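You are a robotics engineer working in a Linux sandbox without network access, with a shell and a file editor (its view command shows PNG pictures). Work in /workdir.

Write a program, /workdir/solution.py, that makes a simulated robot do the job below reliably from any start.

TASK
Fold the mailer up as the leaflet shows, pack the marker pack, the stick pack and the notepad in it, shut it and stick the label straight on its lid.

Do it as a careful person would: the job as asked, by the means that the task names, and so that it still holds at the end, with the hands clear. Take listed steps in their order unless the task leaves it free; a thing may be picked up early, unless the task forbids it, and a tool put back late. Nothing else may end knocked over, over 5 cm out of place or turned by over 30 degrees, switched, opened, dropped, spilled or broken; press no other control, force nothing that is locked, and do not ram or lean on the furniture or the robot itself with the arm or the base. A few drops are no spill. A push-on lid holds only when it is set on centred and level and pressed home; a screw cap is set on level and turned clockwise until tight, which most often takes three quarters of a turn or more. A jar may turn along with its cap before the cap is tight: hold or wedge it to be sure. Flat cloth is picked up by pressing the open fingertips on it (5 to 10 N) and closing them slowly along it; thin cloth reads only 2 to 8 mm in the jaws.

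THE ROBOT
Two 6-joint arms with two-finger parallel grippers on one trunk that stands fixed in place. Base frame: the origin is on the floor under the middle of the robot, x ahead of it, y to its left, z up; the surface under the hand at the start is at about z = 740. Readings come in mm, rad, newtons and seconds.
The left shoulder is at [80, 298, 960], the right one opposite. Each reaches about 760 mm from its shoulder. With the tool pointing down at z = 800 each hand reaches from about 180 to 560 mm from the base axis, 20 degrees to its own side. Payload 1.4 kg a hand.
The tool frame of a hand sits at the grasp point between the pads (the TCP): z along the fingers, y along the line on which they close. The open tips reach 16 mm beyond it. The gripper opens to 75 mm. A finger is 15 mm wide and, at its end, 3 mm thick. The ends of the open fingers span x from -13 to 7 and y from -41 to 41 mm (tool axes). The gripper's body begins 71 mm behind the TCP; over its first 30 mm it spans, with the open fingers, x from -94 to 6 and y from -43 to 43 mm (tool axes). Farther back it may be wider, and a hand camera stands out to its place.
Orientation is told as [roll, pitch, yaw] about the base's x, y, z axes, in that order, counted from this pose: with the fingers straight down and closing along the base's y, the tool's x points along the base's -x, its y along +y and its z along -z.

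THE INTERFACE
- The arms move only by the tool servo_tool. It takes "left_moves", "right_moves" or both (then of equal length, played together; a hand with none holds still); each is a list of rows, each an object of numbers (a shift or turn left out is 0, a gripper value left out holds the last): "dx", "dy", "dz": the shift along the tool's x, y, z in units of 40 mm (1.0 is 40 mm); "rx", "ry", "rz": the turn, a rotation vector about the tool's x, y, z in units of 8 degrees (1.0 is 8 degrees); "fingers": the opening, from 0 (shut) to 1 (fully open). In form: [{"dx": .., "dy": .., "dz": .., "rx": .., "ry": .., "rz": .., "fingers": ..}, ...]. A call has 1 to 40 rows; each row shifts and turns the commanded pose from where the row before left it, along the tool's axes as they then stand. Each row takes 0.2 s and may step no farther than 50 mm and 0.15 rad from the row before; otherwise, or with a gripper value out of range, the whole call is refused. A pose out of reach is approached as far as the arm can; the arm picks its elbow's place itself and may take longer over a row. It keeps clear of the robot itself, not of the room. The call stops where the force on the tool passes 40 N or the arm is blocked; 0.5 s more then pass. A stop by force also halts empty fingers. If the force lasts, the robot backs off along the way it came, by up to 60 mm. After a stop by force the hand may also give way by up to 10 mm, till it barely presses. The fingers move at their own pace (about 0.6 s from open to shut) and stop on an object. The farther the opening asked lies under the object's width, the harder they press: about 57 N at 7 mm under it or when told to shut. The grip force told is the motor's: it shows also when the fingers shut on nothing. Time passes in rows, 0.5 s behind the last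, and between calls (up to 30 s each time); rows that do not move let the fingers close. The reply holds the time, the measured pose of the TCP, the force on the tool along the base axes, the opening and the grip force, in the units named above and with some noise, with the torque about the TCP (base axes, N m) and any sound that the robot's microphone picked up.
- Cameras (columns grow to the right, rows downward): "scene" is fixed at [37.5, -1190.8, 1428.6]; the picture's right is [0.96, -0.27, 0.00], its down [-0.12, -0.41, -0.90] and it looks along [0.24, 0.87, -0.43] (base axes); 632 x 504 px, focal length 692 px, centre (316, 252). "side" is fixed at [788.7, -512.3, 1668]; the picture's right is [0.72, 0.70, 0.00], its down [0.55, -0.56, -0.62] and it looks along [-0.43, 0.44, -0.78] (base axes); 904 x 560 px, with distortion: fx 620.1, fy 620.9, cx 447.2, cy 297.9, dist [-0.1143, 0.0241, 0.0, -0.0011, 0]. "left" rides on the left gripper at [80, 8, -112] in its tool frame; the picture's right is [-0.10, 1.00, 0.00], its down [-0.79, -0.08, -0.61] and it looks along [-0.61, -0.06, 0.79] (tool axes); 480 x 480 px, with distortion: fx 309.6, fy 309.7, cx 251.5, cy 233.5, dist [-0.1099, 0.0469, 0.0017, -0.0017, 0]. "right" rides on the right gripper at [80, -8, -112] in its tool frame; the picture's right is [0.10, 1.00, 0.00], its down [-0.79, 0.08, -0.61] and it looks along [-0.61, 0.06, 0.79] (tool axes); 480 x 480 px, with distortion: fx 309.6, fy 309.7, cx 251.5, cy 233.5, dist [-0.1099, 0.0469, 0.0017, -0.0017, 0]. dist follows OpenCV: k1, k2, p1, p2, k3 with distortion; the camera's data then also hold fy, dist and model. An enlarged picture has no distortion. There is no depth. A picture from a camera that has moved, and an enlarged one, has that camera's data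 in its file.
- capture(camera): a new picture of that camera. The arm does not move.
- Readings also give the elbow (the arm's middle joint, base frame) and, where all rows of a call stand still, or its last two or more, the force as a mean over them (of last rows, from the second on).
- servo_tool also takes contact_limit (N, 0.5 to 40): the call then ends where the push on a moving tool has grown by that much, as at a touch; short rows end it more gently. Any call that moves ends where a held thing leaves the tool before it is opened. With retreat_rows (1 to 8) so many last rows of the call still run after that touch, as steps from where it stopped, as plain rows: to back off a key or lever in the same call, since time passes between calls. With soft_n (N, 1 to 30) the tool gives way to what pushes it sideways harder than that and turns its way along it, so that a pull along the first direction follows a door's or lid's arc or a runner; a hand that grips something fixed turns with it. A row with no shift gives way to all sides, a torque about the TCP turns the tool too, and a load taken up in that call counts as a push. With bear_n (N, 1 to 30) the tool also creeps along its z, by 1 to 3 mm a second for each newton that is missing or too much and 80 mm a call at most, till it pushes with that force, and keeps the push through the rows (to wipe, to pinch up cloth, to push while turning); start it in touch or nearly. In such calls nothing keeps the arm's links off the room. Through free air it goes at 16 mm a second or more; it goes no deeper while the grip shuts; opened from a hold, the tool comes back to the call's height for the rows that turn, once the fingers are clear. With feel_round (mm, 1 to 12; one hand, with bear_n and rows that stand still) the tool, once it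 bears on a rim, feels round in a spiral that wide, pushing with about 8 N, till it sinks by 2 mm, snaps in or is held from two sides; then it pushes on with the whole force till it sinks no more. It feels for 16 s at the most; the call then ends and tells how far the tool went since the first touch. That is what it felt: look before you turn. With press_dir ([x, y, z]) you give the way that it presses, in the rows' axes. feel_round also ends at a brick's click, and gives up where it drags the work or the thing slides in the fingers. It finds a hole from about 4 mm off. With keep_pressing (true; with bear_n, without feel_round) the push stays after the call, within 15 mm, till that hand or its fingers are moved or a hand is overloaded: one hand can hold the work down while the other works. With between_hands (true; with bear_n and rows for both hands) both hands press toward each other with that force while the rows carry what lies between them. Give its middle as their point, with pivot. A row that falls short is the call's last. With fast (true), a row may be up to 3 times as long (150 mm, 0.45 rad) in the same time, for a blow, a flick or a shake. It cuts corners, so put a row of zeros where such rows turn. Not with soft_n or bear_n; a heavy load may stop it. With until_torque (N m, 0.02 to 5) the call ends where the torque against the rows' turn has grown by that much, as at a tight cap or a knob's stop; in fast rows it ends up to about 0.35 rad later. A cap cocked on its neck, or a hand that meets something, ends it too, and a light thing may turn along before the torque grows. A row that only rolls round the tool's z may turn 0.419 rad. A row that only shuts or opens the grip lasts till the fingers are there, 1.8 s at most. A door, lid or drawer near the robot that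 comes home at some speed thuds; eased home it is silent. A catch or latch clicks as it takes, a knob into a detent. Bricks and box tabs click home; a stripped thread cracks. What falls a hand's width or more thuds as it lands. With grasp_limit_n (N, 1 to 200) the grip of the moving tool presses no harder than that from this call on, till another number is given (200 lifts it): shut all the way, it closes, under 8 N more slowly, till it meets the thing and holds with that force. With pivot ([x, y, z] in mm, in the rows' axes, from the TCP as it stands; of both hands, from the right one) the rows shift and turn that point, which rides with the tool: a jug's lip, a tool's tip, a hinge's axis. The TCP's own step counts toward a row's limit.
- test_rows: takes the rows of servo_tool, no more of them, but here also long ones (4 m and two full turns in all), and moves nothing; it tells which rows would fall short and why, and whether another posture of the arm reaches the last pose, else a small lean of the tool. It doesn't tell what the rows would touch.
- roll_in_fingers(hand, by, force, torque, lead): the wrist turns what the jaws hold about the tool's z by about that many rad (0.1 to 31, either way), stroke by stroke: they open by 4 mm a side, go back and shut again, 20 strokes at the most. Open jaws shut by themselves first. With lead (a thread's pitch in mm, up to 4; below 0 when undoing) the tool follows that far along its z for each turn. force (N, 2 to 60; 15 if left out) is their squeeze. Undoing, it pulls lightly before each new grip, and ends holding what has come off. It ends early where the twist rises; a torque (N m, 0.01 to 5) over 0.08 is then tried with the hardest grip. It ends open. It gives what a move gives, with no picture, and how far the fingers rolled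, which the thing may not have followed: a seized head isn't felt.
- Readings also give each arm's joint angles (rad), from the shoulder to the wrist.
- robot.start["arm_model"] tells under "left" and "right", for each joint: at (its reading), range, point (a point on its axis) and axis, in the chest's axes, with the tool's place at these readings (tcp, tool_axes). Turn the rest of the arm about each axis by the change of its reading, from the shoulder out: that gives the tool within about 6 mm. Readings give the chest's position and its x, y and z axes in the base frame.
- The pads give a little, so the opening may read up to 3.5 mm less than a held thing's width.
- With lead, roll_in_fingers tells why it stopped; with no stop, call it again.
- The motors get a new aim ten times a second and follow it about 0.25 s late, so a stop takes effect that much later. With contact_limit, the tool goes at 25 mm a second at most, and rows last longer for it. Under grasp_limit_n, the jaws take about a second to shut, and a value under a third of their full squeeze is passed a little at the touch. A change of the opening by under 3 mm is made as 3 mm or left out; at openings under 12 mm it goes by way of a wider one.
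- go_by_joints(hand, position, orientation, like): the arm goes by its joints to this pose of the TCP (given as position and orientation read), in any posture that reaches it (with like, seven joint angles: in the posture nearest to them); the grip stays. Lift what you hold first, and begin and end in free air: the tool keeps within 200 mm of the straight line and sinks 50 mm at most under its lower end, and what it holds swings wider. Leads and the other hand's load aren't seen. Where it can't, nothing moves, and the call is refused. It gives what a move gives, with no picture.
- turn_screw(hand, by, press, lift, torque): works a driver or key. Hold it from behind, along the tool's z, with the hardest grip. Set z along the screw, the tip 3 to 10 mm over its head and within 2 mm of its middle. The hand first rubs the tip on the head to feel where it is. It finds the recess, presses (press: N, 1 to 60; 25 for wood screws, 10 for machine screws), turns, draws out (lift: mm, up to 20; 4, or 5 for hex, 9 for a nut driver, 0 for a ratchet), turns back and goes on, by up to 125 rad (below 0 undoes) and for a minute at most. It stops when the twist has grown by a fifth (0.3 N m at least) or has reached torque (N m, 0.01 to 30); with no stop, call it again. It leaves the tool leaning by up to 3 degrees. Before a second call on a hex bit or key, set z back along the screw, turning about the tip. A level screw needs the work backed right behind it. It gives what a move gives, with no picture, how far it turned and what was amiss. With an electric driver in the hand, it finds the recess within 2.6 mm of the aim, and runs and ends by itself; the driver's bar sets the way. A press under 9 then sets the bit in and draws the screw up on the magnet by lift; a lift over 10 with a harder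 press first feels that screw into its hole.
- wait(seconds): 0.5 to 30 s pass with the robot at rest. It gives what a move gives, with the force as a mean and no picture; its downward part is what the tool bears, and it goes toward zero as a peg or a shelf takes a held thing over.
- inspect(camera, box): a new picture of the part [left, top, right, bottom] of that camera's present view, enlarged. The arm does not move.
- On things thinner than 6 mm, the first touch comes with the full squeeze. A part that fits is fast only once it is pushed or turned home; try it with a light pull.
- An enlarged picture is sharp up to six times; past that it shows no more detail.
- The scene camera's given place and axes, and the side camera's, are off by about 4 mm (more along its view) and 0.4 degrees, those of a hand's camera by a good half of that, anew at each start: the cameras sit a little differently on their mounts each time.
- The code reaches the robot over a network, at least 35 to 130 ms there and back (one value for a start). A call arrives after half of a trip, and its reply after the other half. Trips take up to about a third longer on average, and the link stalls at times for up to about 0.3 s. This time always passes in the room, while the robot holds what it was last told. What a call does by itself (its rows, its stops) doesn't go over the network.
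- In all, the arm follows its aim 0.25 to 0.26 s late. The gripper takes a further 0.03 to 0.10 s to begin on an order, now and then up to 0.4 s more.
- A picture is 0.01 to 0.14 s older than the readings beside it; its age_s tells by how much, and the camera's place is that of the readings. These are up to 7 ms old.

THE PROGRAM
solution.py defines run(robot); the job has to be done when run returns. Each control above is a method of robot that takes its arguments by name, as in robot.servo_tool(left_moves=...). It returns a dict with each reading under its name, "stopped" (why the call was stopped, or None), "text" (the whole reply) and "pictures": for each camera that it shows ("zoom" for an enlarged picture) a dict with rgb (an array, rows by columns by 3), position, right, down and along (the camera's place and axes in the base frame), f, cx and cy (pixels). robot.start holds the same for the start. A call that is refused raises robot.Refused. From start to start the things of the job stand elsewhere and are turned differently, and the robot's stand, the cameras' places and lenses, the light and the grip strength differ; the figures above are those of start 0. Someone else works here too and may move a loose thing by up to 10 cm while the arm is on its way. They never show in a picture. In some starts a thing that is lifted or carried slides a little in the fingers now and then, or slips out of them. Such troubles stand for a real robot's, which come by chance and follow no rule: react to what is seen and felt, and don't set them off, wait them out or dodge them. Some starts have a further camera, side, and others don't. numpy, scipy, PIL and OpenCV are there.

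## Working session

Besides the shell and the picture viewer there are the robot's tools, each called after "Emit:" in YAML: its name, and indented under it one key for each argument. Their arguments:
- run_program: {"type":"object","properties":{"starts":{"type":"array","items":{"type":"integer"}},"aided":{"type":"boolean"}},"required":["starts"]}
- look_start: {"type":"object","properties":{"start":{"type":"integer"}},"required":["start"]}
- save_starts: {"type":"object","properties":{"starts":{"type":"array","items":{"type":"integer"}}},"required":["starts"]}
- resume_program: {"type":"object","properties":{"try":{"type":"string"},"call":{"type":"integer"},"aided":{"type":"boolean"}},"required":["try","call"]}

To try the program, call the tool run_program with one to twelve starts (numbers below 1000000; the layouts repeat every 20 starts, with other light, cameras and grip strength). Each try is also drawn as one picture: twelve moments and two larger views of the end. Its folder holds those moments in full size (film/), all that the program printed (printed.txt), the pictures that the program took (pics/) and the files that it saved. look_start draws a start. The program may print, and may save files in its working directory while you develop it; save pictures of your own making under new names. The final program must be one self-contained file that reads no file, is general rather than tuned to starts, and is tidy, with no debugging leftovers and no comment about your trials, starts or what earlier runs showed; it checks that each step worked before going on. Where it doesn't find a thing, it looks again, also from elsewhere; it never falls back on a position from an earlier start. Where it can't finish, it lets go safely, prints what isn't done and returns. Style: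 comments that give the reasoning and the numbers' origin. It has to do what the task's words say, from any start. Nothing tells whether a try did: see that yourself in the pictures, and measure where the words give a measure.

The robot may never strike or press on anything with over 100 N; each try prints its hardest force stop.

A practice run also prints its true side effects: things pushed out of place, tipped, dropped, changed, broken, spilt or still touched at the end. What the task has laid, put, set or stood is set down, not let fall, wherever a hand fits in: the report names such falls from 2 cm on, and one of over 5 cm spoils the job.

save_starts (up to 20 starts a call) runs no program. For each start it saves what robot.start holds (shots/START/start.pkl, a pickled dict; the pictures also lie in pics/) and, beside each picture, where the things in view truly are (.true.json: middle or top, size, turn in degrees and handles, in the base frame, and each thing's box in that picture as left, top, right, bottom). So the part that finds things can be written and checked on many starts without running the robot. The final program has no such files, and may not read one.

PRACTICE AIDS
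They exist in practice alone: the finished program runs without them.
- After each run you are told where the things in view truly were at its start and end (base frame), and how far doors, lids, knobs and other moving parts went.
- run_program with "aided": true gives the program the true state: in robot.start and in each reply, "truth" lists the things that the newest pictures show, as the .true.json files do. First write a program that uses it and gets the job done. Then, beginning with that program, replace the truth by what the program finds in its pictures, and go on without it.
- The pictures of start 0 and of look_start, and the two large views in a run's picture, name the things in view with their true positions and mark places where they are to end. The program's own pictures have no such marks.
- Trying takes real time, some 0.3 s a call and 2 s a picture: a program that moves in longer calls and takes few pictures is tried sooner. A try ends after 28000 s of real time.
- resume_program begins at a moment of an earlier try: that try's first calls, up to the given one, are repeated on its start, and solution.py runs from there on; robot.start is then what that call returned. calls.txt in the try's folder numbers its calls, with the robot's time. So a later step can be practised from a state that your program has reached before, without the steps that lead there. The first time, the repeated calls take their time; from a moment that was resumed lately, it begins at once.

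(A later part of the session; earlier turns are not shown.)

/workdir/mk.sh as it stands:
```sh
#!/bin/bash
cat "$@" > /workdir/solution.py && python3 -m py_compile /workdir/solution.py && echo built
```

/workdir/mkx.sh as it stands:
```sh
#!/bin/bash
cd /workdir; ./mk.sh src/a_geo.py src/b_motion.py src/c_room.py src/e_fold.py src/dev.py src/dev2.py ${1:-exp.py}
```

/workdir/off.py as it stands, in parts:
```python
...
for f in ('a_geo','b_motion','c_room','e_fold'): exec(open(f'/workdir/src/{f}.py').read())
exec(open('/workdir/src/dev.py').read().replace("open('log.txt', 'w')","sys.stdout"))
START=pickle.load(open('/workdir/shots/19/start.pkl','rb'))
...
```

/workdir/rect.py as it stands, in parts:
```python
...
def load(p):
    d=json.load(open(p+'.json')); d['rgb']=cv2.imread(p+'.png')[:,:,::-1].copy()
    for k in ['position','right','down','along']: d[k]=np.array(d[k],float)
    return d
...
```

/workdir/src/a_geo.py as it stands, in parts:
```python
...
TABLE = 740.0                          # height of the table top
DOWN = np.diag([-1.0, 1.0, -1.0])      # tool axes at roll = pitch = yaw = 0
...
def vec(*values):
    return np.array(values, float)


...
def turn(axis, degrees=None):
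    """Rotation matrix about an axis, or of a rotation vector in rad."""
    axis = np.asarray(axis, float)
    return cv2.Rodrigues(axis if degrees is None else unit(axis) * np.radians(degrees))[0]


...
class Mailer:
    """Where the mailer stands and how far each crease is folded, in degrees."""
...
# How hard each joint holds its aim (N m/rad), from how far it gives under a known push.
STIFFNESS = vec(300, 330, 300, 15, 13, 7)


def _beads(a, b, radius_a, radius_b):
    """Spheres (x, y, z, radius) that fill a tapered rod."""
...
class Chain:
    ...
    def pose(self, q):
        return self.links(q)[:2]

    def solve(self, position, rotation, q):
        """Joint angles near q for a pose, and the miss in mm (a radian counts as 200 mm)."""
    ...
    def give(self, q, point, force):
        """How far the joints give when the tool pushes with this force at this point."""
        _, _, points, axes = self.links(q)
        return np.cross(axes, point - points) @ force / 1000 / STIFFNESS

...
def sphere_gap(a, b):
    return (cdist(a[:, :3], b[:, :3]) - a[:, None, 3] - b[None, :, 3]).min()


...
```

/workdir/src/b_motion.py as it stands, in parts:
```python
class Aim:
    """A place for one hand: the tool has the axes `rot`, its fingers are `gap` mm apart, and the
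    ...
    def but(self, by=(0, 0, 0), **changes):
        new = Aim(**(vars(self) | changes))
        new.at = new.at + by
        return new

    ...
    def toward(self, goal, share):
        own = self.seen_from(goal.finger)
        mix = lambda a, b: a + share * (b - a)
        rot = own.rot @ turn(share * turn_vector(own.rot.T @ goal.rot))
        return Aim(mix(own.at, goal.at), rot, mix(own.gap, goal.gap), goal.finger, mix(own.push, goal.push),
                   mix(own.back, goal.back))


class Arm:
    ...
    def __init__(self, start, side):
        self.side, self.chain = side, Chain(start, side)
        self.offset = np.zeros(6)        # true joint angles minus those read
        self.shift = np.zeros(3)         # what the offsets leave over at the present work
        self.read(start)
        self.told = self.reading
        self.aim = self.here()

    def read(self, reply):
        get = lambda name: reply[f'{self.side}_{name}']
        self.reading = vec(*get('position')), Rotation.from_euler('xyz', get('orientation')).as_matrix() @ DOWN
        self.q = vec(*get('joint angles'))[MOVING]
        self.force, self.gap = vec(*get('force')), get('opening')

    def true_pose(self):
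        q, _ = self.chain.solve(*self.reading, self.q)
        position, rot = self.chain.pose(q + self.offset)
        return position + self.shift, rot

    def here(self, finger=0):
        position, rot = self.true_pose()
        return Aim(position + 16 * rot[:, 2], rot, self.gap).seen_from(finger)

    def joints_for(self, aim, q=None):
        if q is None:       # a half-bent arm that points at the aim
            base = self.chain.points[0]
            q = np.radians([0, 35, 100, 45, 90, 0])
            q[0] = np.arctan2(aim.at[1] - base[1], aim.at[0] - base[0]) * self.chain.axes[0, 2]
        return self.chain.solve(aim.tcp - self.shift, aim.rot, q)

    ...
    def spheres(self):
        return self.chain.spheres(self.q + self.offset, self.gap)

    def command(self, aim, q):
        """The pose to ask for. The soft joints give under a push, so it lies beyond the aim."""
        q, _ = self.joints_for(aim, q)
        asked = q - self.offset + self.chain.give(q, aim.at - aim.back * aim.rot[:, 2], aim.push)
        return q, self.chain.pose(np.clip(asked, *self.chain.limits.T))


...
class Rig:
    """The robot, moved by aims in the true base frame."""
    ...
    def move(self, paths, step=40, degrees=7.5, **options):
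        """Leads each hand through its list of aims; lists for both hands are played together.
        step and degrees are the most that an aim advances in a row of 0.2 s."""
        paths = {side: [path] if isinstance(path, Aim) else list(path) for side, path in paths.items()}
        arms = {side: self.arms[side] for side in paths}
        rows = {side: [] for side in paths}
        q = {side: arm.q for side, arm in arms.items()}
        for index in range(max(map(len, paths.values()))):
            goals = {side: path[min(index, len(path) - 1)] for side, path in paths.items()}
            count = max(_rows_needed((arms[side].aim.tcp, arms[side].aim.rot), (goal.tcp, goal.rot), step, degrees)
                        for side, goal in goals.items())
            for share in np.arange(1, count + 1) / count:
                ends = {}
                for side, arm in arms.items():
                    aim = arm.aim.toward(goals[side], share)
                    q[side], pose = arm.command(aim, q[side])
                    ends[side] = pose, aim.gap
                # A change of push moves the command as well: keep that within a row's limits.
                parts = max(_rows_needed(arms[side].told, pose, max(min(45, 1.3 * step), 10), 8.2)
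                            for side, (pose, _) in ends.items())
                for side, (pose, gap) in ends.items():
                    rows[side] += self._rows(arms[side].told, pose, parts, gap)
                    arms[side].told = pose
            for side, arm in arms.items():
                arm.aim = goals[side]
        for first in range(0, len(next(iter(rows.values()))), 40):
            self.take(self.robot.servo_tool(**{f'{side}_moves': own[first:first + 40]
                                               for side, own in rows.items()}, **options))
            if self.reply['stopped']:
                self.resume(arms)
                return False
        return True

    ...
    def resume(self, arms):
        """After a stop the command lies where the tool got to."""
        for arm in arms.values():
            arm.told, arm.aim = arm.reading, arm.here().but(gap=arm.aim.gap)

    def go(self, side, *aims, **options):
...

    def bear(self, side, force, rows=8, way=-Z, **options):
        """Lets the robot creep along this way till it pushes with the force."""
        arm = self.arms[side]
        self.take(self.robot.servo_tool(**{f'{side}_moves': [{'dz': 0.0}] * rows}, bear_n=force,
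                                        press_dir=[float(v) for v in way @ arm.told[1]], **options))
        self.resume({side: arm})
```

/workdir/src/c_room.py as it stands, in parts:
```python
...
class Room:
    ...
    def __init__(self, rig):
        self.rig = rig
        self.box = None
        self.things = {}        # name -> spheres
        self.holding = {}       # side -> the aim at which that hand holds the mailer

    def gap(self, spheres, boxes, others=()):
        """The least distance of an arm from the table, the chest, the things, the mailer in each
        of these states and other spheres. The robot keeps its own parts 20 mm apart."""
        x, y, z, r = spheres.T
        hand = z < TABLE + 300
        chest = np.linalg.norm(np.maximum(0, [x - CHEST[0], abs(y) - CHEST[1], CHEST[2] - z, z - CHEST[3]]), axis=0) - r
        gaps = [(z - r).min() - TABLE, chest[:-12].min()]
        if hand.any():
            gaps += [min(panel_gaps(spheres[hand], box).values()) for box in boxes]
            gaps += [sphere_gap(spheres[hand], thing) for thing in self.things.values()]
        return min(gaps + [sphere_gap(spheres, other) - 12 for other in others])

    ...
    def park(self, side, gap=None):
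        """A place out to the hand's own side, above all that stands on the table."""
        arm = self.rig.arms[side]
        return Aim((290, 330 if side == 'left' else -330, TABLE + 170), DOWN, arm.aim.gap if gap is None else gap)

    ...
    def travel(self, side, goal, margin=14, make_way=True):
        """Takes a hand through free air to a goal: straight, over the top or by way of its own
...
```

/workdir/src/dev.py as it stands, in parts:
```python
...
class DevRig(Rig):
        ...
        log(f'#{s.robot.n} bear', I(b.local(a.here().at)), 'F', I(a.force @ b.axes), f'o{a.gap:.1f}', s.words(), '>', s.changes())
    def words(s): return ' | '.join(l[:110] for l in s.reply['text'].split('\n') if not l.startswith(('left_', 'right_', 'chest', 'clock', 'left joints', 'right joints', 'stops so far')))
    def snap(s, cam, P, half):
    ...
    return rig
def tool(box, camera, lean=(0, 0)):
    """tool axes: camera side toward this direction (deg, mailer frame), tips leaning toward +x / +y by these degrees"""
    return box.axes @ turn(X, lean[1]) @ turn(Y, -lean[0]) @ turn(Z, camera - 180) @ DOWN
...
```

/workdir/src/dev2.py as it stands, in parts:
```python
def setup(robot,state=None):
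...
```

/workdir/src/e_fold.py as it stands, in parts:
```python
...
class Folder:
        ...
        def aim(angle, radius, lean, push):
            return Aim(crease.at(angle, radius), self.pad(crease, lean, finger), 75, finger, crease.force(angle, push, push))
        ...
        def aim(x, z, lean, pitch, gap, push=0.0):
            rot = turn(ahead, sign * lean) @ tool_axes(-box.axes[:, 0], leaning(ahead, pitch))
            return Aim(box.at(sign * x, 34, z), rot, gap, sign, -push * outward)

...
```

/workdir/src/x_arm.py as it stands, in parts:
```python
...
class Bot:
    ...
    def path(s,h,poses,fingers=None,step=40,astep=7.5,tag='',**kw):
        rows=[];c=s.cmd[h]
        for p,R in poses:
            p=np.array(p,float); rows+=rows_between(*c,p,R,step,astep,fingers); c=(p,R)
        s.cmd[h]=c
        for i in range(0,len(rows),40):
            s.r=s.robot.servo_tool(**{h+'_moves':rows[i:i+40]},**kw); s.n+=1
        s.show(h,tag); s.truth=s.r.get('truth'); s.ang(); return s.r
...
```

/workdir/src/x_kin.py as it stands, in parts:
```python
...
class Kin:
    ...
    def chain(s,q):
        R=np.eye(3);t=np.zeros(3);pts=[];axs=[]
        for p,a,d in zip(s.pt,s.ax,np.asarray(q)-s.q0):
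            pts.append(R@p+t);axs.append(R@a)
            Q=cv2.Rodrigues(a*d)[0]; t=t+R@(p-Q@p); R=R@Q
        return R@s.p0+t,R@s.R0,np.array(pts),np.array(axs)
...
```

```bash
cd /workdir && python3 -c "
import json
d=json.load(open('shots/19/pics/000_side.true.json')) if __import__('os').path.exists('shots/19/pics/000_side.true.json') else None
print(d)
" | cut -c1-3000; ls shots/19 shots/19/pics pics | head -30
```

```text
{'time_s': 0.0, 'things': [{'name': 'mailer', 'centre': [441.0, 41.0, 741.0], 'size': [206.0, 128.0, 3.0], 'yaw': -94.0, 'tilt': 0, 'foot_top_z': [740.0, 743.0], 'box': [328, 298, 452, 354]}, {'name': 'marker pack', 'centre': [404.0, 420.0, 750.0], 'size': [140.0, 40.0, 20.0], 'yaw': 45.0, 'tilt': 0, 'foot_top_z': [740.0, 760.0], 'box': [560, 285, 635, 338]}, {'name': 'mailer inside', 'top': [445.0, 41.0, 743.0], 'size': [162.0, 101.0], 'yaw': -94.0}, {'name': 'stick pack', 'centre': [544.0, 448.0, 750.0], 'size': [90.0, 42.0, 21.0], 'yaw': 0.0, 'tilt': 0, 'foot_top_z': [740.0, 761.0], 'box': [608, 341, 644, 388]}, {'name': 'notepad', 'centre': [583.0, 337.0, 749.0], 'size': [76.0, 50.0, 18.0], 'yaw': 23.0, 'tilt': 0, 'foot_top_z': [740.0, 758.0], 'box': [539, 358, 590, 405]}, {'name': 'label', 'centre': [503.0, -336.0, 815.0], 'size': [60.0, 85.0, 0.0], 'yaw': -74.0, 'tilt': 0, 'foot_top_z': [814.0, 816.0], 'box': [150, 296, 189, 334]}, {'name': 'mailer right front ear', 'centre': [337.0, -81.0, 741.0], 'handles': [[339.0, -104.0, 741.0]], 'moves': 'turns', 'axis': [-1.0, 0.07, 0.0], 'pivot': [337.0, -52.0, 741.0], 'now': -0.0, 'shut_open': [90.0, 0.0], 'box': [317, 277, 353, 298]}, {'name': 'mailer front wall', 'centre': [345.0, 48.0, 741.0], 'moves': 'turns', 'axis': [0.07, 1.0, 0.0], 'pivot': [377.0, 45.0, 741.0], 'now': 0.0, 'shut_open': [90.0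, 0.0], 'box': [346, 277, 454, 304]}, {'name': 'mailer right outer wall', 'centre': [432.0, -95.0, 741.0], 'moves': 'turns', 'axis': [-1.0, 0.07, 0.0], 'pivot': [434.0, -62.0, 741.0], 'now': 0.0, 'shut_open': [90.0, 0.0], 'box': [293, 295, 345, 346]}, {'name': 'mailer right wall top', 'centre': [429.0, -131.0, 741.0], 'moves': 'turns', 'axis': [-1.0, 0.07, 0.0], 'pivot': [429.0, -127.0, 741.0], 'now': 0.0, 'shut_open': [90.0, 0.0], 'box': [290, 297, 311, 342]}, {'name': 'mailer right inner wall', 'centre': [427.0, -166.0, 741.0], 'handles': [[425.0, -190.0, 741.0]], 'moves': 'turns', 'axis': [-1.0, 0.07, 0.0], 'pivot': [429.0, -134.0, 741.0], 'now': 0.0, 'shut_open': [90.0, 0.0], 'box': [257, 296, 308, 341]}, {'name': 'mailer left front ear', 'centre': [355.0, 176.0, 741.0], 'handles': [[361.0, 199.0, 741.0]], 'moves': 'turns', 'axis': [1.0, -0.07, 0.0], 'pivot': [351.0, 147.0, 741.0], 'now': -0.0, 'shut_open': [90.0, 0.0], 'box': [450, 284, 483, 305]}, {'name': 'mailer right back ear', 'centre': [527.0, -94.0, 741.0], 'handles': [[522.0, -117.0, 741.0]], 'moves': 'turns', 'axis': [-1.0, 0.07, 0.0], 'pivot': [531.0, -66.0, 741.0], 'now': 0.0, 'shut_open': [90.0, 0.0], 'box': [291, 344, 330, 371]}, {'name': 'mailer back wall', 'centre': [538.0, 34.0, 741.0], 'moves': 'turns', 'axis': [-0.07, -1.0, 0.0], 'pivot': [505.0, 36.0, 741.0], 'now': -0.0, 'shut_open': [90.0, 0.0], 'box': [321, 345, 443, 382]}, {'name': 'mailer left outer wall', 'centre': [451.0, 177.0, 741.0], 'moves': 'turns', 'axis': [1.0, -0.07, 0.0], 'pivot': [449.0, 144.0, 741.0], 'now': 0.0, 'shut_open': [90.0, 0.0], 'box': [444, 304, 486, 
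pics:

shots/19:
pics
start.pkl

shots/19/pics:
000_left.json
000_left.png
000_left.true.json
000_right.json
000_right.png
000_right.true.json
000_scene.json
000_scene.png
000_scene.true.json
000_side.json
000_side.png
000_side.true.json
```

```bash
cd /workdir && for r in 029 030 034 035 038 042; do echo "--- $r"; sed -n '/^def run(robot)/,$p' runs/${r}_start19/solution.py | cut -c1-420; done
```

```text
--- 029
def run(robot):
    rig,room,F,look,save=setup(robot); T=rig.robot.box
    for s in ('left','right'): room.travel(s,room.park(s))
    b=look(); F.slide([Mailer(b.x+(380-b.x)*k,b.y*(1-k),b.yaw+(-90-b.yaw)*k) for k in (.33,.66,1)],{'left':(-130,-20),'right':(130,-20)})
    for s in ('left','right'): room.travel(s,room.park(s))
    look(True); save('a')
    for sg in (1,-1):
        side=HAND[sg]; name=named('back ear',sg); box=look(True)
        c=Crease(box,name,90)
        t=time.process_time()
        plan,g=F.best(side,[F.peel_path(c,60,6,f)+F.fold_path(c,60,12,155,f) for f in (1,-1)]); f=plan[0].finger
        F.hold(OTHER[side],[(-50*sg,45)],plan); log('room',g,F.held_room,time.process_time()-t)
        ok=F.peel(side,F.peel_path(c,60,6,f),c,60); box=look(); log('peel',ok)
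        c=Crease(box,name,90); p=F.fold_path(c,60,box.folds[name],155,f)
        rig.go(side,*p,step=15); rig.wait(8)
        rig.go(side,*[a.but(push=0*Z) for a in p[:-7:-1]],p[-6].but(40*Z,push=0*Z),step=20)
        F.let_go(OTHER[side]); room.box=look(); room.travel(side,room.park(side))
    look(True); save('b')
--- 030
def run(robot):
    rig,room,F,look,save=setup(robot,'029_start19/state_b'); T=rig.robot.box; L,R='left','right'
    box=look(); x=-25; c=Crease(box,'front',x)
    F.hold(R,[(15,20),(15,45),(40,30)],F.peel_path(c,64,14,-1)+F.fold_path(c,64,12,138,-1),force=26,sideways=8*c.out); log('room',F.held_room)
    for k in range(3):
        ok=F.peel(L,F.peel_path(c,64,14,-1),c,64,9); box=look(); log('peel',ok); c=Crease(box,'front',x)
        if box.folds['front']>5: break
    p=F.fold_path(c,64,box.folds['front'],140,-1)
    rig.go(L,*p[:6],step=15); rig.go(L,*p[6:],step=15); rig.wait(8); look(True)
    rig.go(L,*[a.but(push=0*Z,gap=60) for a in p[:-7:-1]],p[-6].but(50*Z,push=0*Z,gap=60),step=20)
    F.let_go(R); look(); room.travel(L,room.park(L)); look(True); save('c')
    for sg in (1,-1):
        side=HAND[sg]; name=named('front ear',sg); box=look()
        c=Crease(box,name,-108); p=F.twist_path(c,40,range(20,161,14),0,sg)
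        F.hold(OTHER[side],[(-60*sg,30),(-140*sg,0)],p,force=18); log('room',F.held_room)
        room.travel(side,p[0].but(-45*p[0].rot[:,2],gap=70)); rig.go(side,p[0].but(gap=70),step=20)
        rig.go(side,p[0],grasp_limit_n=25); look(True,(100*sg,-60,50),130)
        rig.go(side,*p[1:6],step=20); rig.go(side,*p[6:],step=20); rig.wait(8); look(True,(100*sg,-60,50),130)
        rig.go(side,*p[:-7:-1],step=20); rig.go(side,p[-6].but(gap=30)); rig.go(side,p[-6].but(-45*p[0].rot[:,2],gap=30))
        F.let_go(OTHER[side]); look(); room.travel(side,room.park(side))
    look(True); save('d')
--- 034
def run(robot):
    rig,room,F,look,save=setup(robot,'030_start19/state_d'); T=rig.robot.box; L,R='left','right'
    box=look(); c=Crease(box,'top-',0); p=F.peel_path(c,70,9,1); w=F.lift_path(Crease(box,'outer-',0),1)
    F.hold(R,[(50,0),(140,0)],p+w,force=24); log('room',F.held_room)
    F.peel(L,p,c,4); box=look(True)
    w=F.lift_path(Crease(box,'outer-',0),1)
    room.travel(L,w[0].but(15*Z)); fl=rig.touch(L,w[0].but(3*Z)); w=[a.but((fl.at[2]-TABLE)*Z) for a in w]
    rig.go(L,*w[:3],step=12); rig.go(L,*w[3:],step=15); rig.wait(8); look(True)
    rig.go(L,w[-1].but(-60*box.axes[:,0]+50*Z,push=0*Z),step=20)
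    F.let_go(R); box=look(True); save('e')
    prev=None
    for sg,end in ((1,27),(-1,56),(1,93)):
        side=HAND[sg]; box=look(); p=F.raise_path(sg,box.folds['back'],end,{27:27,56:29,93:37}[end])
        log('clear',round(room.clearance(side,p[:1],[box],touching=90)),round(room.clearance(side,p[-1:],[box.but({'back':end})],touching=90)))
        room.travel(side,p[0].but(-45*p[0].rot[:,2],gap=36))
        rig.go(side,p[0].but(gap=36),step=20); rig.go(side,p[0],grasp_limit_n=30); F.holding[side]=p[0]
        if prev:
            a=F.holding.pop(prev).but(gap=36,push=0*Z); rig.go(prev,a); rig.go(prev,a.but(-45*a.rot[:,2]),step=20)
        rig.go(side,*p[1:],step=12,degrees=5); F.holding[side]=p[-1]; prev=side
    F.holding[R]=p[-1].but(push=-20*Z); rig.go(R,F.holding[R],step=15); box=look(True); save('f')
--- 035
def run(robot):
    rig,room,F,look,save=setup(robot,'030_start19/state_d'); T=rig.robot.box; L,R='left','right'
    box=look(); c=Crease(box,'top-',0); p=F.peel_path(c,70,9,1,50); w=F.lift_path(Crease(box,'outer-',0),1)
    F.hold(R,[(50,0),(140,0)],p+w,force=24); log('room',F.held_room)
    F.peel(L,p,c,4,6); box=look(True)
    w=F.lift_path(Crease(box,'outer-',0),1)
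    room.travel(L,w[0].but(15*Z)); fl=rig.touch(L,w[0].but(3*Z)); w=[a.but((fl.at[2]-TABLE)*Z) for a in w]
    rig.go(L,*w[:3],step=12); rig.go(L,*w[3:],step=15); rig.wait(8); look(True)
    rig.go(L,w[-1].but(-60*box.axes[:,0]+50*Z,push=0*Z),step=20)
    F.let_go(R); box=look(True); save('e')
    prev=None
    for sg,end in ((1,33),(-1,63),(1,95)):
        side=HAND[sg]; box=look(); p=F.raise_path(sg,box.folds['back'],end,min(37,end-box.folds['back']+2) if end<90 else 37)
        log('clear',room.clearance(side,p[:1],[box],touching=90),room.clearance(side,p[-1:],[box.but({'back':end})],touching=90))
        room.travel(side,p[0].but(-45*p[0].rot[:,2],gap=36))
        rig.go(side,p[0].but(gap=36),step=20); rig.go(side,p[0],grasp_limit_n=30); F.holding[side]=p[0]
        if prev:
            a=F.holding.pop(prev).but(gap=36,push=0*Z); rig.go(prev,a); rig.go(prev,a.but(-45*a.rot[:,2]),step=20)
        rig.go(side,*p[1:],step=12,degrees=5); F.holding[side]=p[-1]; prev=side
    F.holding[R]=p[-1].but(push=-20*Z); rig.go(R,F.holding[R],step=15); box=look(True); save('f')
--- 038
def run(robot):
    rig,room,F,look,save=setup(robot,'035_start19/state_f'); T=rig.robot.box; L,R='left','right'
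    T.folds['back']=90; box=look(); p=F.roll_path(-1)
    room.travel(L,p[0].but(30*Z)); rig.go(L,*p[:7],step=15)
    rig.go(L,*p[7:10],step=10,degrees=5); rig.go(L,*p[10:],step=8,grasp_limit_n=12); save('r'); look(True,half=200,cam='scene')
    a=p[-1].but(back=87)
    for f in (0,0,5,10,15,20,25,30,30,30):
        a=a.but(np.clip((rig.arms[L].force[2]-f-4)/3,-3,0)*Z,push=-f*Z); rig.go(L,a,step=5)
    look(True,half=200,cam='scene')
    end=p[-1]; rig.go(L,end.but(gap=40)); rig.go(L,end.but(70*Z,gap=40)); rig.robot.capture(camera='left'); look(True,half=200,cam='scene'); save('g')
--- 042
def run(robot):
    rig,room,F,look,save=setup(robot,'041_start19/state_t'); T=rig.robot.box; L,R='left','right'
    box=look(); p=F.roll_path(-1); a=rig.arms[L].aim
    h=rig.arms[R].aim.but(gap=24,push=0*Z); rig.go(R,h); 
    q=F.raise_path(1,78,93,40)
    rig.go(R,h.but(20*Z),q[0].but(10*Z,gap=24),q[0].but(gap=24),step=15); rig.go(R,q[0],grasp_limit_n=30)
    rig.go(R,*q[1:],step=6,degrees=3); F.bear(R,q[-1],20,3); look(True,half=200,cam='scene')
    a=F.bear(L,a,32,3); look(True,half=200,cam='scene'); save('t')
    end=p[-1]; rig.go(L,end.but(gap=40)); rig.go(L,end.but(70*Z,gap=40)); look(True,half=200,cam='scene'); save('g')
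```

```bash
cd /workdir && cut -c1-170 runs/035_start19/log.txt | tail -42; echo; cut -c1-170 runs/038_start19/log.txt | tail -12
```

```text
#121  r(141,-7,5) e(1,-7,5) F(1,1,1) o0    > 
#122  r(145,-8,1) e(5,-8,-2) F(0,0,20) o0    > 
#123  r(145,-8,1) e(5,-8,-1) F(2,-1,23) o0    > 
room 25.0
#124  l(-252,-2,21) e(-3,-2,1) F(0,-4,0) o75    > 
#131 touch left -0.2
#132  l(-234,-1,0) e(5,-1,0) F(-6,1,7) o75    > 
#133  l(-233,-1,0) e(6,-1,0) F(-6,2,5) o75 r(143,-8,1) e(3,-8,0) F(5,1,25) o0    > 
#134  l(-205,0,49) e(9,0,-4) F(-3,0,-1) o75 r(144,-7,1) e(4,-7,0) F(3,-1,25) o0    > top-=16 inner-=40
#136  l(-259,-3,36) e(2,-3,4) F(0,-1,1) o75 r(145,-10,0) e(5,-10,-1) F(1,0,24) o0    > top-=3 inner-=23
#137 snap > 
#138  l(-261,-4,19) e(-5,-4,1) F(1,-3,1) o75    > 
#145 touch left -1.0
#146  l(-220,-1,21) e(4,-1,0) F(0,1,-2) o75    > outer-=2 top-=5 inner-=25
#147  l(-116,0,91) e(0,0,1) F(-3,-5,1) o75    > outer-=46 top-=16 inner-=70
#149 snap > outer-=45
#150  l(-174,0,136) e(2,0,-3) F(1,2,-1) o75    > outer-=21 top-=5 inner-=39
#151  r(142,-2,31) e(2,-2,0) F(0,0,-2) o0    > 
#152 snap > 
=== saved e at call 152: [406,-12,-95] front=80 frontE+=92 backE+=92 frontE-=89 backE-=90 outer-=21 top-=5 inner-=39 wing-=1
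clear 51.685287381297115 20.73631067473938
#153  r(102,100,74) e(3,-3,2) F(4,-7,0) o37    > wing+=1
#154  r(103,99,32) e(4,-6,4) F(0,-1,1) o37    > 
#155  r(98,99,27) e(3,-3,0) F(1,-5,-1) o2    > at=(408,-16,-95,1)
#156  r(97,83,38) e(6,-20,-8) F(-2,3,2) o2    > at=(395,-23,-93,0) back=29 backE+=94
clear 50.43929000044356 17.698658993251485
#157  l(-97,82,88) e(2,4,1) F(-4,-7,-1) o47    > 
#158  l(-100,77,46) e(-1,-2,4) F(-1,1,2) o36    > 
#159  l(-97,78,43) e(0,0,2) F(-3,-6,0) o2    > at=(397,-21,-93,1) backE+=93 backE-=89
#160  r(101,94,43) e(5,-9,-2) F(1,1,-3) o36    > at=(393,-20,-92,0) back=28 backE+=92 backE-=90
#161  r(95,77,84) e(1,0,2) F(-1,3,-1) o36    > 
#162  l(-96,61,44) e(-3,-12,1) F(-2,-5,20) o3    > at=(389,-17,-93,0) back=56
clear 1.1539081841034537 -10.80169713630633
#163  r(102,56,89) e(3,3,2) F(2,-4,0) o36    > back=52
#164  r(104,46,47) e(5,-5,5) F(0,0,1) o36    > 
#165  r(99,47,46) e(1,-4,4) F(0,-1,1) o2    > at=(390,-18,-93,0) backE+=91
#166  l(-96,70,44) e(-1,-2,0) F(-1,0,1) o36    > at=(389,-18,-93,0)
#167  l(-93,48,80) e(1,2,0) F(3,4,-2) o36    > 
#168  r(99,23,24) e(0,-11,-1) F(-1,-2,4) o2    > at=(393,-18,-92,0)
#169  r(101,20,20) e(2,-14,-5) F(2,-5,22) o2    > at=(394,-18,-92,0)
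#170 snap > 
=== saved f at call 170: [394,-18,-92] front=80 back=52 frontE+=92 backE+=91 wing+=1 frontE-=89 backE-=90 outer-=21 top-=5 inner-=39 wing-=1

#179  l(-87,37,34) e(7,7,8) F(1,-1,10) o13    > top-=48
#180  l(-89,36,29) e(6,5,6) F(1,2,14) o12    > top-=53 inner-=122
#181  l(-88,38,31) e(6,8,11) F(-2,-7,14) o12   stopped in row 2 (left hand): the held thing left the tool; the commanded pose is now the  > top-=59 inner-=117
#182  l(-89,38,30) e(6,8,13) F(-3,-8,21) o12   stops so far: 1, the hardest at 42 N | stopped in row 9 (left hand): the force on the tool passed its limit at 42 N (the re
#183  l(-88,39,31) e(6,9,17) F(-3,-8,20) o12   stops so far: 2, the hardest at 45 N | stopped in row 8 (left hand): the force on the tool passed its limit at 45 N (the re
#184  l(-89,40,32) e(6,11,21) F(-2,-6,18) o12   stops so far: 3, the hardest at 45 N | stopped in row 8 (left hand): the force on the tool passed its limit at 43 N (the r
#185  l(-89,41,33) e(7,12,24) F(-3,-6,17) o12   stops so far: 4, the hardest at 45 N | stopped in row 9 (left hand): the force on the tool passed its limit at 44 N (the r
#186 snap > at=(398,-19,-93,0)
#187  l(-85,38,30) e(7,5,1) F(3,3,0) o40   stops so far: 4, the hardest at 45 N > at=(395,-16,-92,0) backE+=92 top-=62 inner-=110
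#188  l(-87,32,94) e(4,2,-5) F(1,0,-1) o40   stops so far: 4, the hardest at 45 N > at=(397,-15,-93,0) backE+=91 outer+=1 frontE-=87 outer-=52 top-=37 inner-=72
#190 snap > outer-=51 top-=38
=== saved g at call 190: [397,-15,-93] front=80 back=90 frontE+=92 backE+=91 wing+=1 frontE-=87 backE-=90 outer-=51 top-=38 inner-=72 wing-=1
```

```bash
cd /workdir && cat > exp.py <<'E'
def run(robot):
    rig,room,F,look,save=setup(robot); look(); rig.verbose=False
    rng=np.random.default_rng(1); data=[]
    for s in ('left','right'): room.travel(s,room.park(s))
    for k in range(36):
        goals={}
        for s,sg in (('left',1),('right',-1)):
            a=rig.arms[s]
            while 1:
                if k%3==0 or k==0: aim=Aim((rng.uniform(280,470),sg*rng.uniform(150,300),TABLE+rng.uniform(130,200)),turn(Z,rng.uniform(-40,40))@turn(X,rng.uniform(-35,35))@turn(Y,-rng.uniform(0,45))@DOWN,40)
                else: aim=a.aim.but(rng.normal(0,[15,3][k%3-1],3),rot=turn(rng.normal(0,[.08,.015][k%3-1],3))@a.aim.rot)
                if a.room([aim]) is not None: break
            goals[s]=aim
        rows=[]
        old=Rig._rows
        paths={s:[rig.arms[s].aim.toward(goals[s],t) for t in np.linspace(0,1,9)] for s in goals}
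        rig.move(goals,step=25)
        for s,a in rig.arms.items():
            qs=np.array([a.joints_for(p,a.q)[0] for p in paths[s]])
            data.append((s,qs,a.chain.solve(*a.told,a.q)[0],a.chain.solve(*a.reading,a.q)[0],a.q,a.force,a.reading[0]-a.told[0]))
    pickle.dump(data,open('track.pkl','wb'))
E
./mkx.sh
```

```text
built
```

Emit:
run_program:
  starts: [19,3]
  aided: true

```text
start 19: the program ran to its end; ended at 53 s after 38 calls; force stops 0; side effects: none; picture: runs/045_start19/film.png
truly, at the start (base frame, mm): mailer middle [441.0, 41.0, 741.0], turned -94.0 degrees; marker pack middle [404.0, 420.0, 750.0], turned 45.0 degrees; mailer inside top [445.0, 41.0, 743.0], turned -94.0 degrees; stick pack middle [544.0, 448.0, 750.0], turned 0.0 degrees; notepad middle [583.0, 337.0, 749.0], turned 23.0 degrees; label middle [503.0, -336.0, 815.0], turned -74.0 degrees; mailer right front ear middle [337.0, -81.0, 741.0], turned to -0.0 degrees (shut 90.0, open 0.0); mailer front wall middle [345.0, 48.0, 741.0], turned to 0.0 degrees (shut 90.0, open 0.0); mailer right outer wall middle [432.0, -95.0, 741.0], turned to 0.0 degrees (shut 90.0, open 0.0); mailer right wall top middle [429.0, -131.0, 741.0], turned to 0.0 degrees (shut 90.0, open 0.0); mailer right inner wall middle [427.0, -166.0, 741.0], turned to 0.0 degrees (shut 90.0, open 0.0); mailer left front ear middle [355.0, 176.0, 741.0], turned to -0.0 degrees (shut 90.0, open 0.0); mailer right back ear middle [527.0, -94.0, 741.0], turned to 0.0 degrees (shut 90.0, open 0.0); mailer back wall middle [538.0, 34.0, 741.0], turned to -0.0 degrees (shut 90.0, open 0.0); mailer left outer wall middle [451.0, 177.0, 741.0], turned to 0.0 degrees (shut 90.0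, open 0.0); mailer left wall top middle [453.0, 212.0, 741.0], turned to 0.0 degrees (shut 90.0, open 0.0)
truly, at the end (base frame, mm): mailer middle [441.0, 41.0, 741.0], turned -94.0 degrees; marker pack middle [404.0, 420.0, 750.0], turned 45.0 degrees; mailer inside top [445.0, 41.0, 743.0], turned -94.0 degrees; stick pack middle [544.0, 448.0, 750.0], turned 0.0 degrees; notepad middle [583.0, 337.0, 749.0], turned 23.0 degrees; label middle [503.0, -336.0, 815.0], turned -74.0 degrees; mailer left outer wall middle [451.0, 177.0, 741.0], turned to 0.0 degrees (shut 90.0, open 0.0); mailer left wall top middle [453.0, 212.0, 741.0], turned to 0.0 degrees (shut 90.0, open 0.0); mailer left front ear middle [355.0, 176.0, 741.0], turned to -0.0 degrees (shut 90.0, open 0.0); mailer left inner wall middle [456.0, 248.0, 741.0], turned to 0.0 degrees (shut 90.0, open 0.0); label feeder middle [542.0, -325.0, 777.0], turned -74.0 degrees; mailer left back ear middle [545.0, 163.0, 741.0], turned to 0.0 degrees (shut 90.0, open 0.0); mailer right inner wall middle [427.0, -166.0, 741.0], turned to 0.0 degrees (shut 90.0, open 0.0); mailer front wall middle [345.0, 48.0, 741.0], turned to 0.0 degrees (shut 90.0, open 0.0); mailer right wall top middle [429.0, -131.0, 741.0], turned to 0.0 degrees (shut 90.0, open 0.0); mailer back wall middle [538.0, 34.0, 741.0], turned to -0.0 degrees (shut 90.0, open 0.0)
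truly, parts that move: mailer right front ear turns from 90 (shut) to 0 (open) degrees: -0 at the start, -0 to -0 on the way, -0 at the end; mailer front wall turns from 90 (shut) to 0 (open) degrees: 0 at the start, 0 to 0 on the way, 0 at the end; mailer right outer wall turns from 90 (shut) to 0 (open) degrees: 0 at the start, 0 to 0 on the way, 0 at the end; mailer right wall top turns from 90 (shut) to 0 (open) degrees: 0 at the start, 0 to 0 on the way, 0 at the end; mailer right inner wall turns from 90 (shut) to 0 (open) degrees: 0 at the start, 0 to 0 on the way, 0 at the end; mailer left front ear turns from 90 (shut) to 0 (open) degrees: -0 at the start, -0 to -0 on the way, -0 at the end; mailer right back ear turns from 90 (shut) to 0 (open) degrees: 0 at the start, 0 to 0 on the way, 0 at the end; mailer back wall turns from 90 (shut) to 0 (open) degrees: -0 at the start, -0 to -0 on the way, -0 at the end

start 3: the program ran to its end; ended at 54 s after 38 calls; force stops 0; side effects: none; picture: runs/045_start3/film.png
truly, at the start (base frame, mm): mailer middle [466.0, -85.0, 741.0], turned -114.0 degrees; marker pack middle [701.0, 332.0, 750.0], turned 63.0 degrees; mailer inside top [469.0, -87.0, 743.0], turned -114.0 degrees; stick pack middle [558.0, 290.0, 750.0], turned 19.0 degrees; notepad middle [425.0, 200.0, 749.0], turned 117.0 degrees; label middle [405.0, -472.0, 815.0], turned -52.0 degrees; label feeder middle [437.0, -447.0, 777.0], turned -52.0 degrees; mailer right inner wall middle [382.0, -275.0, 741.0], turned to 0.0 degrees (shut 90.0, open 0.0); mailer right wall top middle [396.0, -243.0, 741.0], turned to 0.0 degrees (shut 90.0, open 0.0); pink display bottle middle [440.0, 836.0, 797.0], turned -91.0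 degrees; mailer right outer wall middle [411.0, -210.0, 741.0], turned to 0.0 degrees (shut 90.0, open 0.0); mailer right back ear middle [501.0, -241.0, 741.0], turned to 0.0 degrees (shut 90.0, open 0.0); mailer right front ear middle [327.0, -165.0, 741.0], turned to -0.0 degrees (shut 90.0, open 0.0); blue display bottle middle [525.0, 836.0, 797.0], turned -80.0 degrees; mailer right lid wing middle [595.0, -269.0, 741.0], turned to 0.0 degrees (shut 90.0, open 0.0)
truly, at the end (base frame, mm): mailer middle [466.0, -85.0, 741.0], turned -114.0 degrees; marker pack middle [701.0, 332.0, 750.0], turned 63.0 degrees; mailer inside top [469.0, -87.0, 743.0], turned -114.0 degrees; stick pack middle [558.0, 290.0, 750.0], turned 19.0 degrees; notepad middle [425.0, 200.0, 749.0], turned 117.0 degrees; label middle [405.0, -472.0, 815.0], turned -52.0 degrees; mailer left front ear middle [430.0, 71.0, 741.0], turned to -0.0 degrees (shut 90.0, open 0.0); mailer right back ear middle [501.0, -241.0, 741.0], turned to 0.0 degrees (shut 90.0, open 0.0); mailer right outer wall middle [411.0, -210.0, 741.0], turned to 0.0 degrees (shut 90.0, open 0.0); mailer right wall top middle [396.0, -243.0, 741.0], turned to 0.0 degrees (shut 90.0, open 0.0); mailer right inner wall middle [382.0, -275.0, 741.0], turned to 0.0 degrees (shut 90.0, open 0.0); mailer left inner wall middle [549.0, 104.0, 741.0], turned to 0.0 degrees (shut 90.0, open 0.0); mailer left wall top middle [535.0, 72.0, 741.0], turned to 0.0 degrees (shut 90.0, open 0.0); mailer left outer wall middle [520.0, 39.0, 741.0], turned to 0.0 degrees (shut 90.0, open 0.0); mailer right lid wing middle [595.0, -269.0, 741.0], turned to 0.0 degrees (shut 90.0, open 0.0); mailer right front ear middle [327.0, -165.0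, 741.0], turned to -0.0 degrees (shut 90.0, open 0.0)
truly, parts that move: mailer right inner wall turns from 90 (shut) to 0 (open) degrees: 0 at the start, 0 to 0 on the way, 0 at the end; mailer right wall top turns from 90 (shut) to 0 (open) degrees: 0 at the start, 0 to 0 on the way, 0 at the end; mailer right outer wall turns from 90 (shut) to 0 (open) degrees: 0 at the start, 0 to 0 on the way, 0 at the end; mailer right back ear turns from 90 (shut) to 0 (open) degrees: 0 at the start, 0 to 0 on the way, 0 at the end; mailer right front ear turns from 90 (shut) to 0 (open) degrees: -0 at the start, -0 to -0 on the way, -0 at the end; mailer right lid wing turns from 90 (shut) to 0 (open) degrees: 0 at the start, 0 to 0 on the way, 0 at the end; mailer left front ear turns from 90 (shut) to 0 (open) degrees: -0 at the start, -0 to -0 on the way, -0 at the end; mailer left inner wall turns from 90 (shut) to 0 (open) degrees: 0 at the start, 0 to 0 on the way, 0 at the end
```

```bash
cd /workdir && cat > t1.py <<'E'
import pickle,numpy as np
from scipy.optimize import least_squares
np.set_printoptions(precision=2,suppress=True,linewidth=200)
for r in ('045_start19','045_start3'):
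  D=pickle.load(open(f'runs/{r}/track.pkl','rb'))
  for s in ('left','right'):
    d=[x for x in D if x[0]==s]
    E=np.degrees(np.array([x[3]-x[2] for x in d])); Q=np.degrees(np.array([x[1] for x in d]))
    print(r,s,'pos err rms',np.array([x[6] for x in d]).std(0),'mean',np.array([x[6] for x in d]).mean(0))
    out=[]
    for j in range(6):
        def model(p):
            q=Q[0,0,j]; e=[]
            for k in range(len(d)):
                for c in Q[k,:,j]: q=np.clip(q,c-abs(p[0]),c+abs(p[0]))
                e.append(q-c+p[1])
            return np.array(e)
        f=least_squares(lambda p:model(p)-E[:,j],[.5,0]); out.append((abs(f.x[0]),f.x[1],E[:,j].std(),f.fun.std()))
    print(np.array(out).T)
E
python3 t1.py
```

```text
045_start19 left pos err rms [2.77 2.36 1.85] mean [-0.44  0.39 -1.2 ]
[[ 0.06  0.29  0.29  1.13  0.91  0.97]
 [-0.06 -0.02  0.17 -0.3   0.1   0.05]
 [ 0.17  0.37  0.38  1.18  0.93  1.01]
 [ 0.16  0.23  0.27  0.59  0.4   0.46]]
045_start19 right pos err rms [3.13 2.56 1.69] mean [-0.59 -0.17 -0.9 ]
[[ 0.11  0.27  0.22  1.1   0.89  0.96]
 [ 0.01 -0.06  0.12 -0.14 -0.02 -0.16]
 [ 0.18  0.33  0.33  1.16  0.97  1.  ]
 [ 0.14  0.23  0.25  0.55  0.44  0.38]]
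045_start3 left pos err rms [3.19 2.39 1.77] mean [-0.44  0.13 -0.83]
[[ 0.11  0.27  0.2   1.02  0.86  0.9 ]
 [-0.06  0.02  0.04 -0.17 -0.03 -0.05]
 [ 0.19  0.31  0.33  1.15  0.9   0.9 ]
 [ 0.16  0.16  0.27  0.62  0.37  0.4 ]]
045_start3 right pos err rms [3.34 2.26 1.75] mean [-0.42 -0.27 -0.86]
[[ 0.1   0.31  0.27  1.08  0.87  1.02]
 [ 0.02  0.02  0.07 -0.12  0.04 -0.05]
 [ 0.23  0.33  0.34  1.16  0.9   1.11]
 [ 0.21  0.16  0.23  0.52  0.37  0.49]]
```

```bash
cd /workdir && python3 - <<'E'
import re
s=open('src/a_geo.py').read()
s=s.replace("""STIFFNESS = vec(300, 330, 300, 15, 13, 7)
""","""STIFFNESS = vec(300, 330, 300, 15, 13, 7)
# How far friction keeps each joint behind its aim, from the readings after free moves.
FRICTION = np.radians([0.1, 0.28, 0.25, 1.1, 0.9, 0.95])
""")
s+='''

class Block:
    """A box-shaped thing that stands on the table; its first size lies along the heading yaw."""

    def __init__(self, x, y, yaw, size):
        self.x, self.y, self.yaw, self.size = x, y, yaw, vec(*size)

    axes, at, local = Mailer.axes, Mailer.at, Mailer.local

    def gap(self, spheres):
        beyond = np.abs(self.local(spheres[:, :3]) - self.size[2] / 2 * Z) - self.size / 2
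        return (np.linalg.norm(np.maximum(beyond, 0), axis=1) - spheres[:, 3]).min()
'''
open('src/a_geo.py','w').write(s)
s=open('src/b_motion.py').read()
s=s.replace("""        self.told = self.reading
        self.aim = self.here()
""","""        self.rest()
""")
s=s.replace("""    def true_pose(self):""","""    def rest(self, gap=None):
        \"\"\"At the start, and after a stop, the command lies where the tool is.\"\"\"
        self.told, self.aim = self.reading, self.here().but(gap=self.gap if gap is None else gap)
        self.wanted, self.drag = self.joints_for(self.aim, self.q)[0], np.zeros(6)

    def true_pose(self):""")
s=s.replace("""    def command(self, aim, q):
        \"\"\"The pose to ask for. The soft joints give under a push, so it lies beyond the aim.\"\"\"
        q, _ = self.joints_for(aim, q)
        asked = q - self.offset + self.chain.give(q, aim.at - aim.back * aim.rot[:, 2], aim.push)
        return q, self.chain.pose(np.clip(asked, *self.chain.limits.T))
""","""    def command(self, aim):
        \"\"\"The pose to ask for. It lies beyond the aim by what the soft joints give under the push
        and by what friction holds each one back in the way that it is turning.\"\"\"
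        q, _ = self.joints_for(aim, self.wanted)
        self.drag, self.wanted = np.clip(self.drag + 2 * (q - self.wanted), -FRICTION, FRICTION), q
        asked = q - self.offset + self.drag + self.chain.give(q, aim.at - aim.back * aim.rot[:, 2], aim.push)
        return self.chain.pose(np.clip(asked, *self.chain.limits.T))
""")
s=s.replace("""        q = {side: arm.q for side, arm in arms.items()}
""","")
s=s.replace("""                    q[side], pose = arm.command(aim, q[side])
                    ends[side] = pose, aim.gap
""","""                    ends[side] = arm.command(aim), aim.gap
""")
s=s.replace("""                self.resume(arms)
                return False""","""                for arm in arms.values():
                    arm.rest(arm.aim.gap)
                return False""")
s=re.sub(r"    def resume\(self, arms\):.*?\n\n","",s,flags=re.S)
s=s[:s.index("\n\n\n    def bear(self, side, force, rows=8")]
open('src/b_motion.py','w').write(s)
s=open('src/c_room.py').read()
s=s.replace("# name -> spheres","# name -> Block").replace("gaps += [sphere_gap(spheres[hand], thing) for thing in self.things.values()]","gaps += [thing.gap(spheres[hand]) for thing in self.things.values()]")
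open('src/c_room.py','w').write(s)
s=open('src/dev.py').read()
s=re.sub(r"    def bear\(s, side.*?\n    def words","    def words",s,flags=re.S)
s=s[:s.index("def tool(box, camera")]
open('src/dev.py','w').write(s)
E
tail -22 src/b_motion.py; python3 - <<'E'
import json,glob
for n in (19,3,0):
  for f in glob.glob(f'/workdir/shots/{n}/pics/*.true.json'):
    for t in json.load(open(f))['things']:
        if 'feeder' in t['name'] or t['name']=='label': print(n,t)
E
```

```text
        rows = []
        for i in range(count):
            shift = (start[1] @ turn(spin * i)).T @ (end[0] - start[0]) / count
            values = [*shift / 40, *np.degrees(spin) / 8, np.clip(gap / 75, 0, 1)]
            rows.append(dict(zip(('dx', 'dy', 'dz', 'rx', 'ry', 'rz', 'fingers'), map(float, values))))
        return rows

    def go(self, side, *aims, **options):
        return self.move({side: aims}, **options)

    def wait(self, seconds):
        self.take(self.robot.wait(seconds=seconds))

    def touch(self, side, aim, depth=14, force=6):
        """Lowers the fingers in 2 mm steps from the aim till they bear on something. Returns the
        aim at that height, or None. The force reading holds up to 5 N of joint friction."""
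        arm = self.arms[side]
        for down in range(0, depth + 1, 2):
            self.go(side, aim.but(-down * Z), step=15)
            if arm.force[2] > force:
                return aim.but(at=vec(*aim.at[:2], arm.here(aim.finger).at[2] + 0.08 * arm.force[2]))
        return None
19 {'name': 'label', 'centre': [503.0, -336.0, 815.0], 'size': [60.0, 85.0, 0.0], 'yaw': -74.0, 'tilt': 0, 'foot_top_z': [814.0, 816.0], 'box': [150, 296, 189, 334]}
19 {'name': 'label', 'centre': [503.0, -336.0, 815.0], 'size': [60.0, 85.0, 0.0], 'yaw': -74.0, 'tilt': 0, 'foot_top_z': [814.0, 816.0], 'box': [326, 190, 359, 197]}
19 {'name': 'label', 'centre': [503.0, -336.0, 815.0], 'size': [60.0, 85.0, 0.0], 'yaw': -74.0, 'tilt': 0, 'foot_top_z': [814.0, 816.0], 'box': [-3, 243, 42, 295]}
19 {'name': 'label', 'centre': [503.0, -336.0, 815.0], 'size': [60.0, 85.0, 0.0], 'yaw': -74.0, 'tilt': 0, 'foot_top_z': [814.0, 816.0]}
3 {'name': 'label', 'centre': [405.0, -472.0, 815.0], 'size': [60.0, 85.0, 0.0], 'yaw': -52.0, 'tilt': 0, 'foot_top_z': [814.0, 816.0], 'box': [653, 185, 690, 208]}
3 {'name': 'label feeder', 'centre': [437.0, -447.0, 777.0], 'size': [120.0, 118.0, 75.0], 'yaw': -52.0, 'tilt': 0, 'foot_top_z': [740.0, 815.0], 'box': [622, 175, 682, 237]}
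3 {'name': 'label', 'centre': [405.0, -472.0, 815.0], 'size': [60.0, 85.0, 0.0], 'yaw': -52.0, 'tilt': 0, 'foot_top_z': [814.0, 816.0], 'box': [442, 376, 515, 432]}
3 {'name': 'label feeder', 'centre': [437.0, -447.0, 777.0], 'size': [120.0, 118.0, 75.0], 'yaw': -52.0, 'tilt': 0, 'foot_top_z': [740.0, 815.0], 'box': [414, 351, 547, 484]}
3 {'name': 'label', 'centre': [405.0, -472.0, 815.0], 'size': [60.0, 85.0, 0.0], 'yaw': -52.0, 'tilt': 0, 'foot_top_z': [814.0, 816.0], 'box': [235, 149, 327, 243]}
3 {'name': 'label feeder', 'centre': [437.0, -447.0, 777.0], 'size': [120.0, 118.0, 75.0], 'yaw': -52.0, 'tilt': 0, 'foot_top_z': [740.0, 815.0], 'box': [228, 135, 374, 283]}
3 {'name': 'label', 'centre': [405.0, -472.0, 815.0], 'size': [60.0, 85.0, 0.0], 'yaw': -52.0, 'tilt': 0, 'foot_top_z': [814.0, 816.0]}
3 {'name': 'label feeder', 'centre': [437.0, -447.0, 777.0], 'size': [120.0, 118.0, 75.0], 'yaw': -52.0, 'tilt': 0, 'foot_top_z': [740.0, 815.0]}
0 {'name': 'label', 'centre': [359.0, -420.0, 815.0], 'size': [60.0, 85.0, 0.0], 'yaw': -77.0, 'tilt': 0, 'foot_top_z': [814.0, 816.0], 'box': [246, 430, 318, 492]}
0 {'name': 'label', 'centre': [359.0, -420.0, 815.0], 'size': [60.0, 85.0, 0.0], 'yaw': -77.0, 'tilt': 0, 'foot_top_z': [814.0, 816.0], 'box': [354, 367, 425, 407]}
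0 {'name': 'label', 'centre': [359.0, -420.0, 815.0], 'size': [60.0, 85.0, 0.0], 'yaw': -77.0, 'tilt': 0, 'foot_top_z': [814.0, 816.0]}
0 {'name': 'label', 'centre': [359.0, -420.0, 815.0], 'size': [60.0, 85.0, 0.0], 'yaw': -77.0, 'tilt': 0, 'foot_top_z': [814.0, 816.0]}
```

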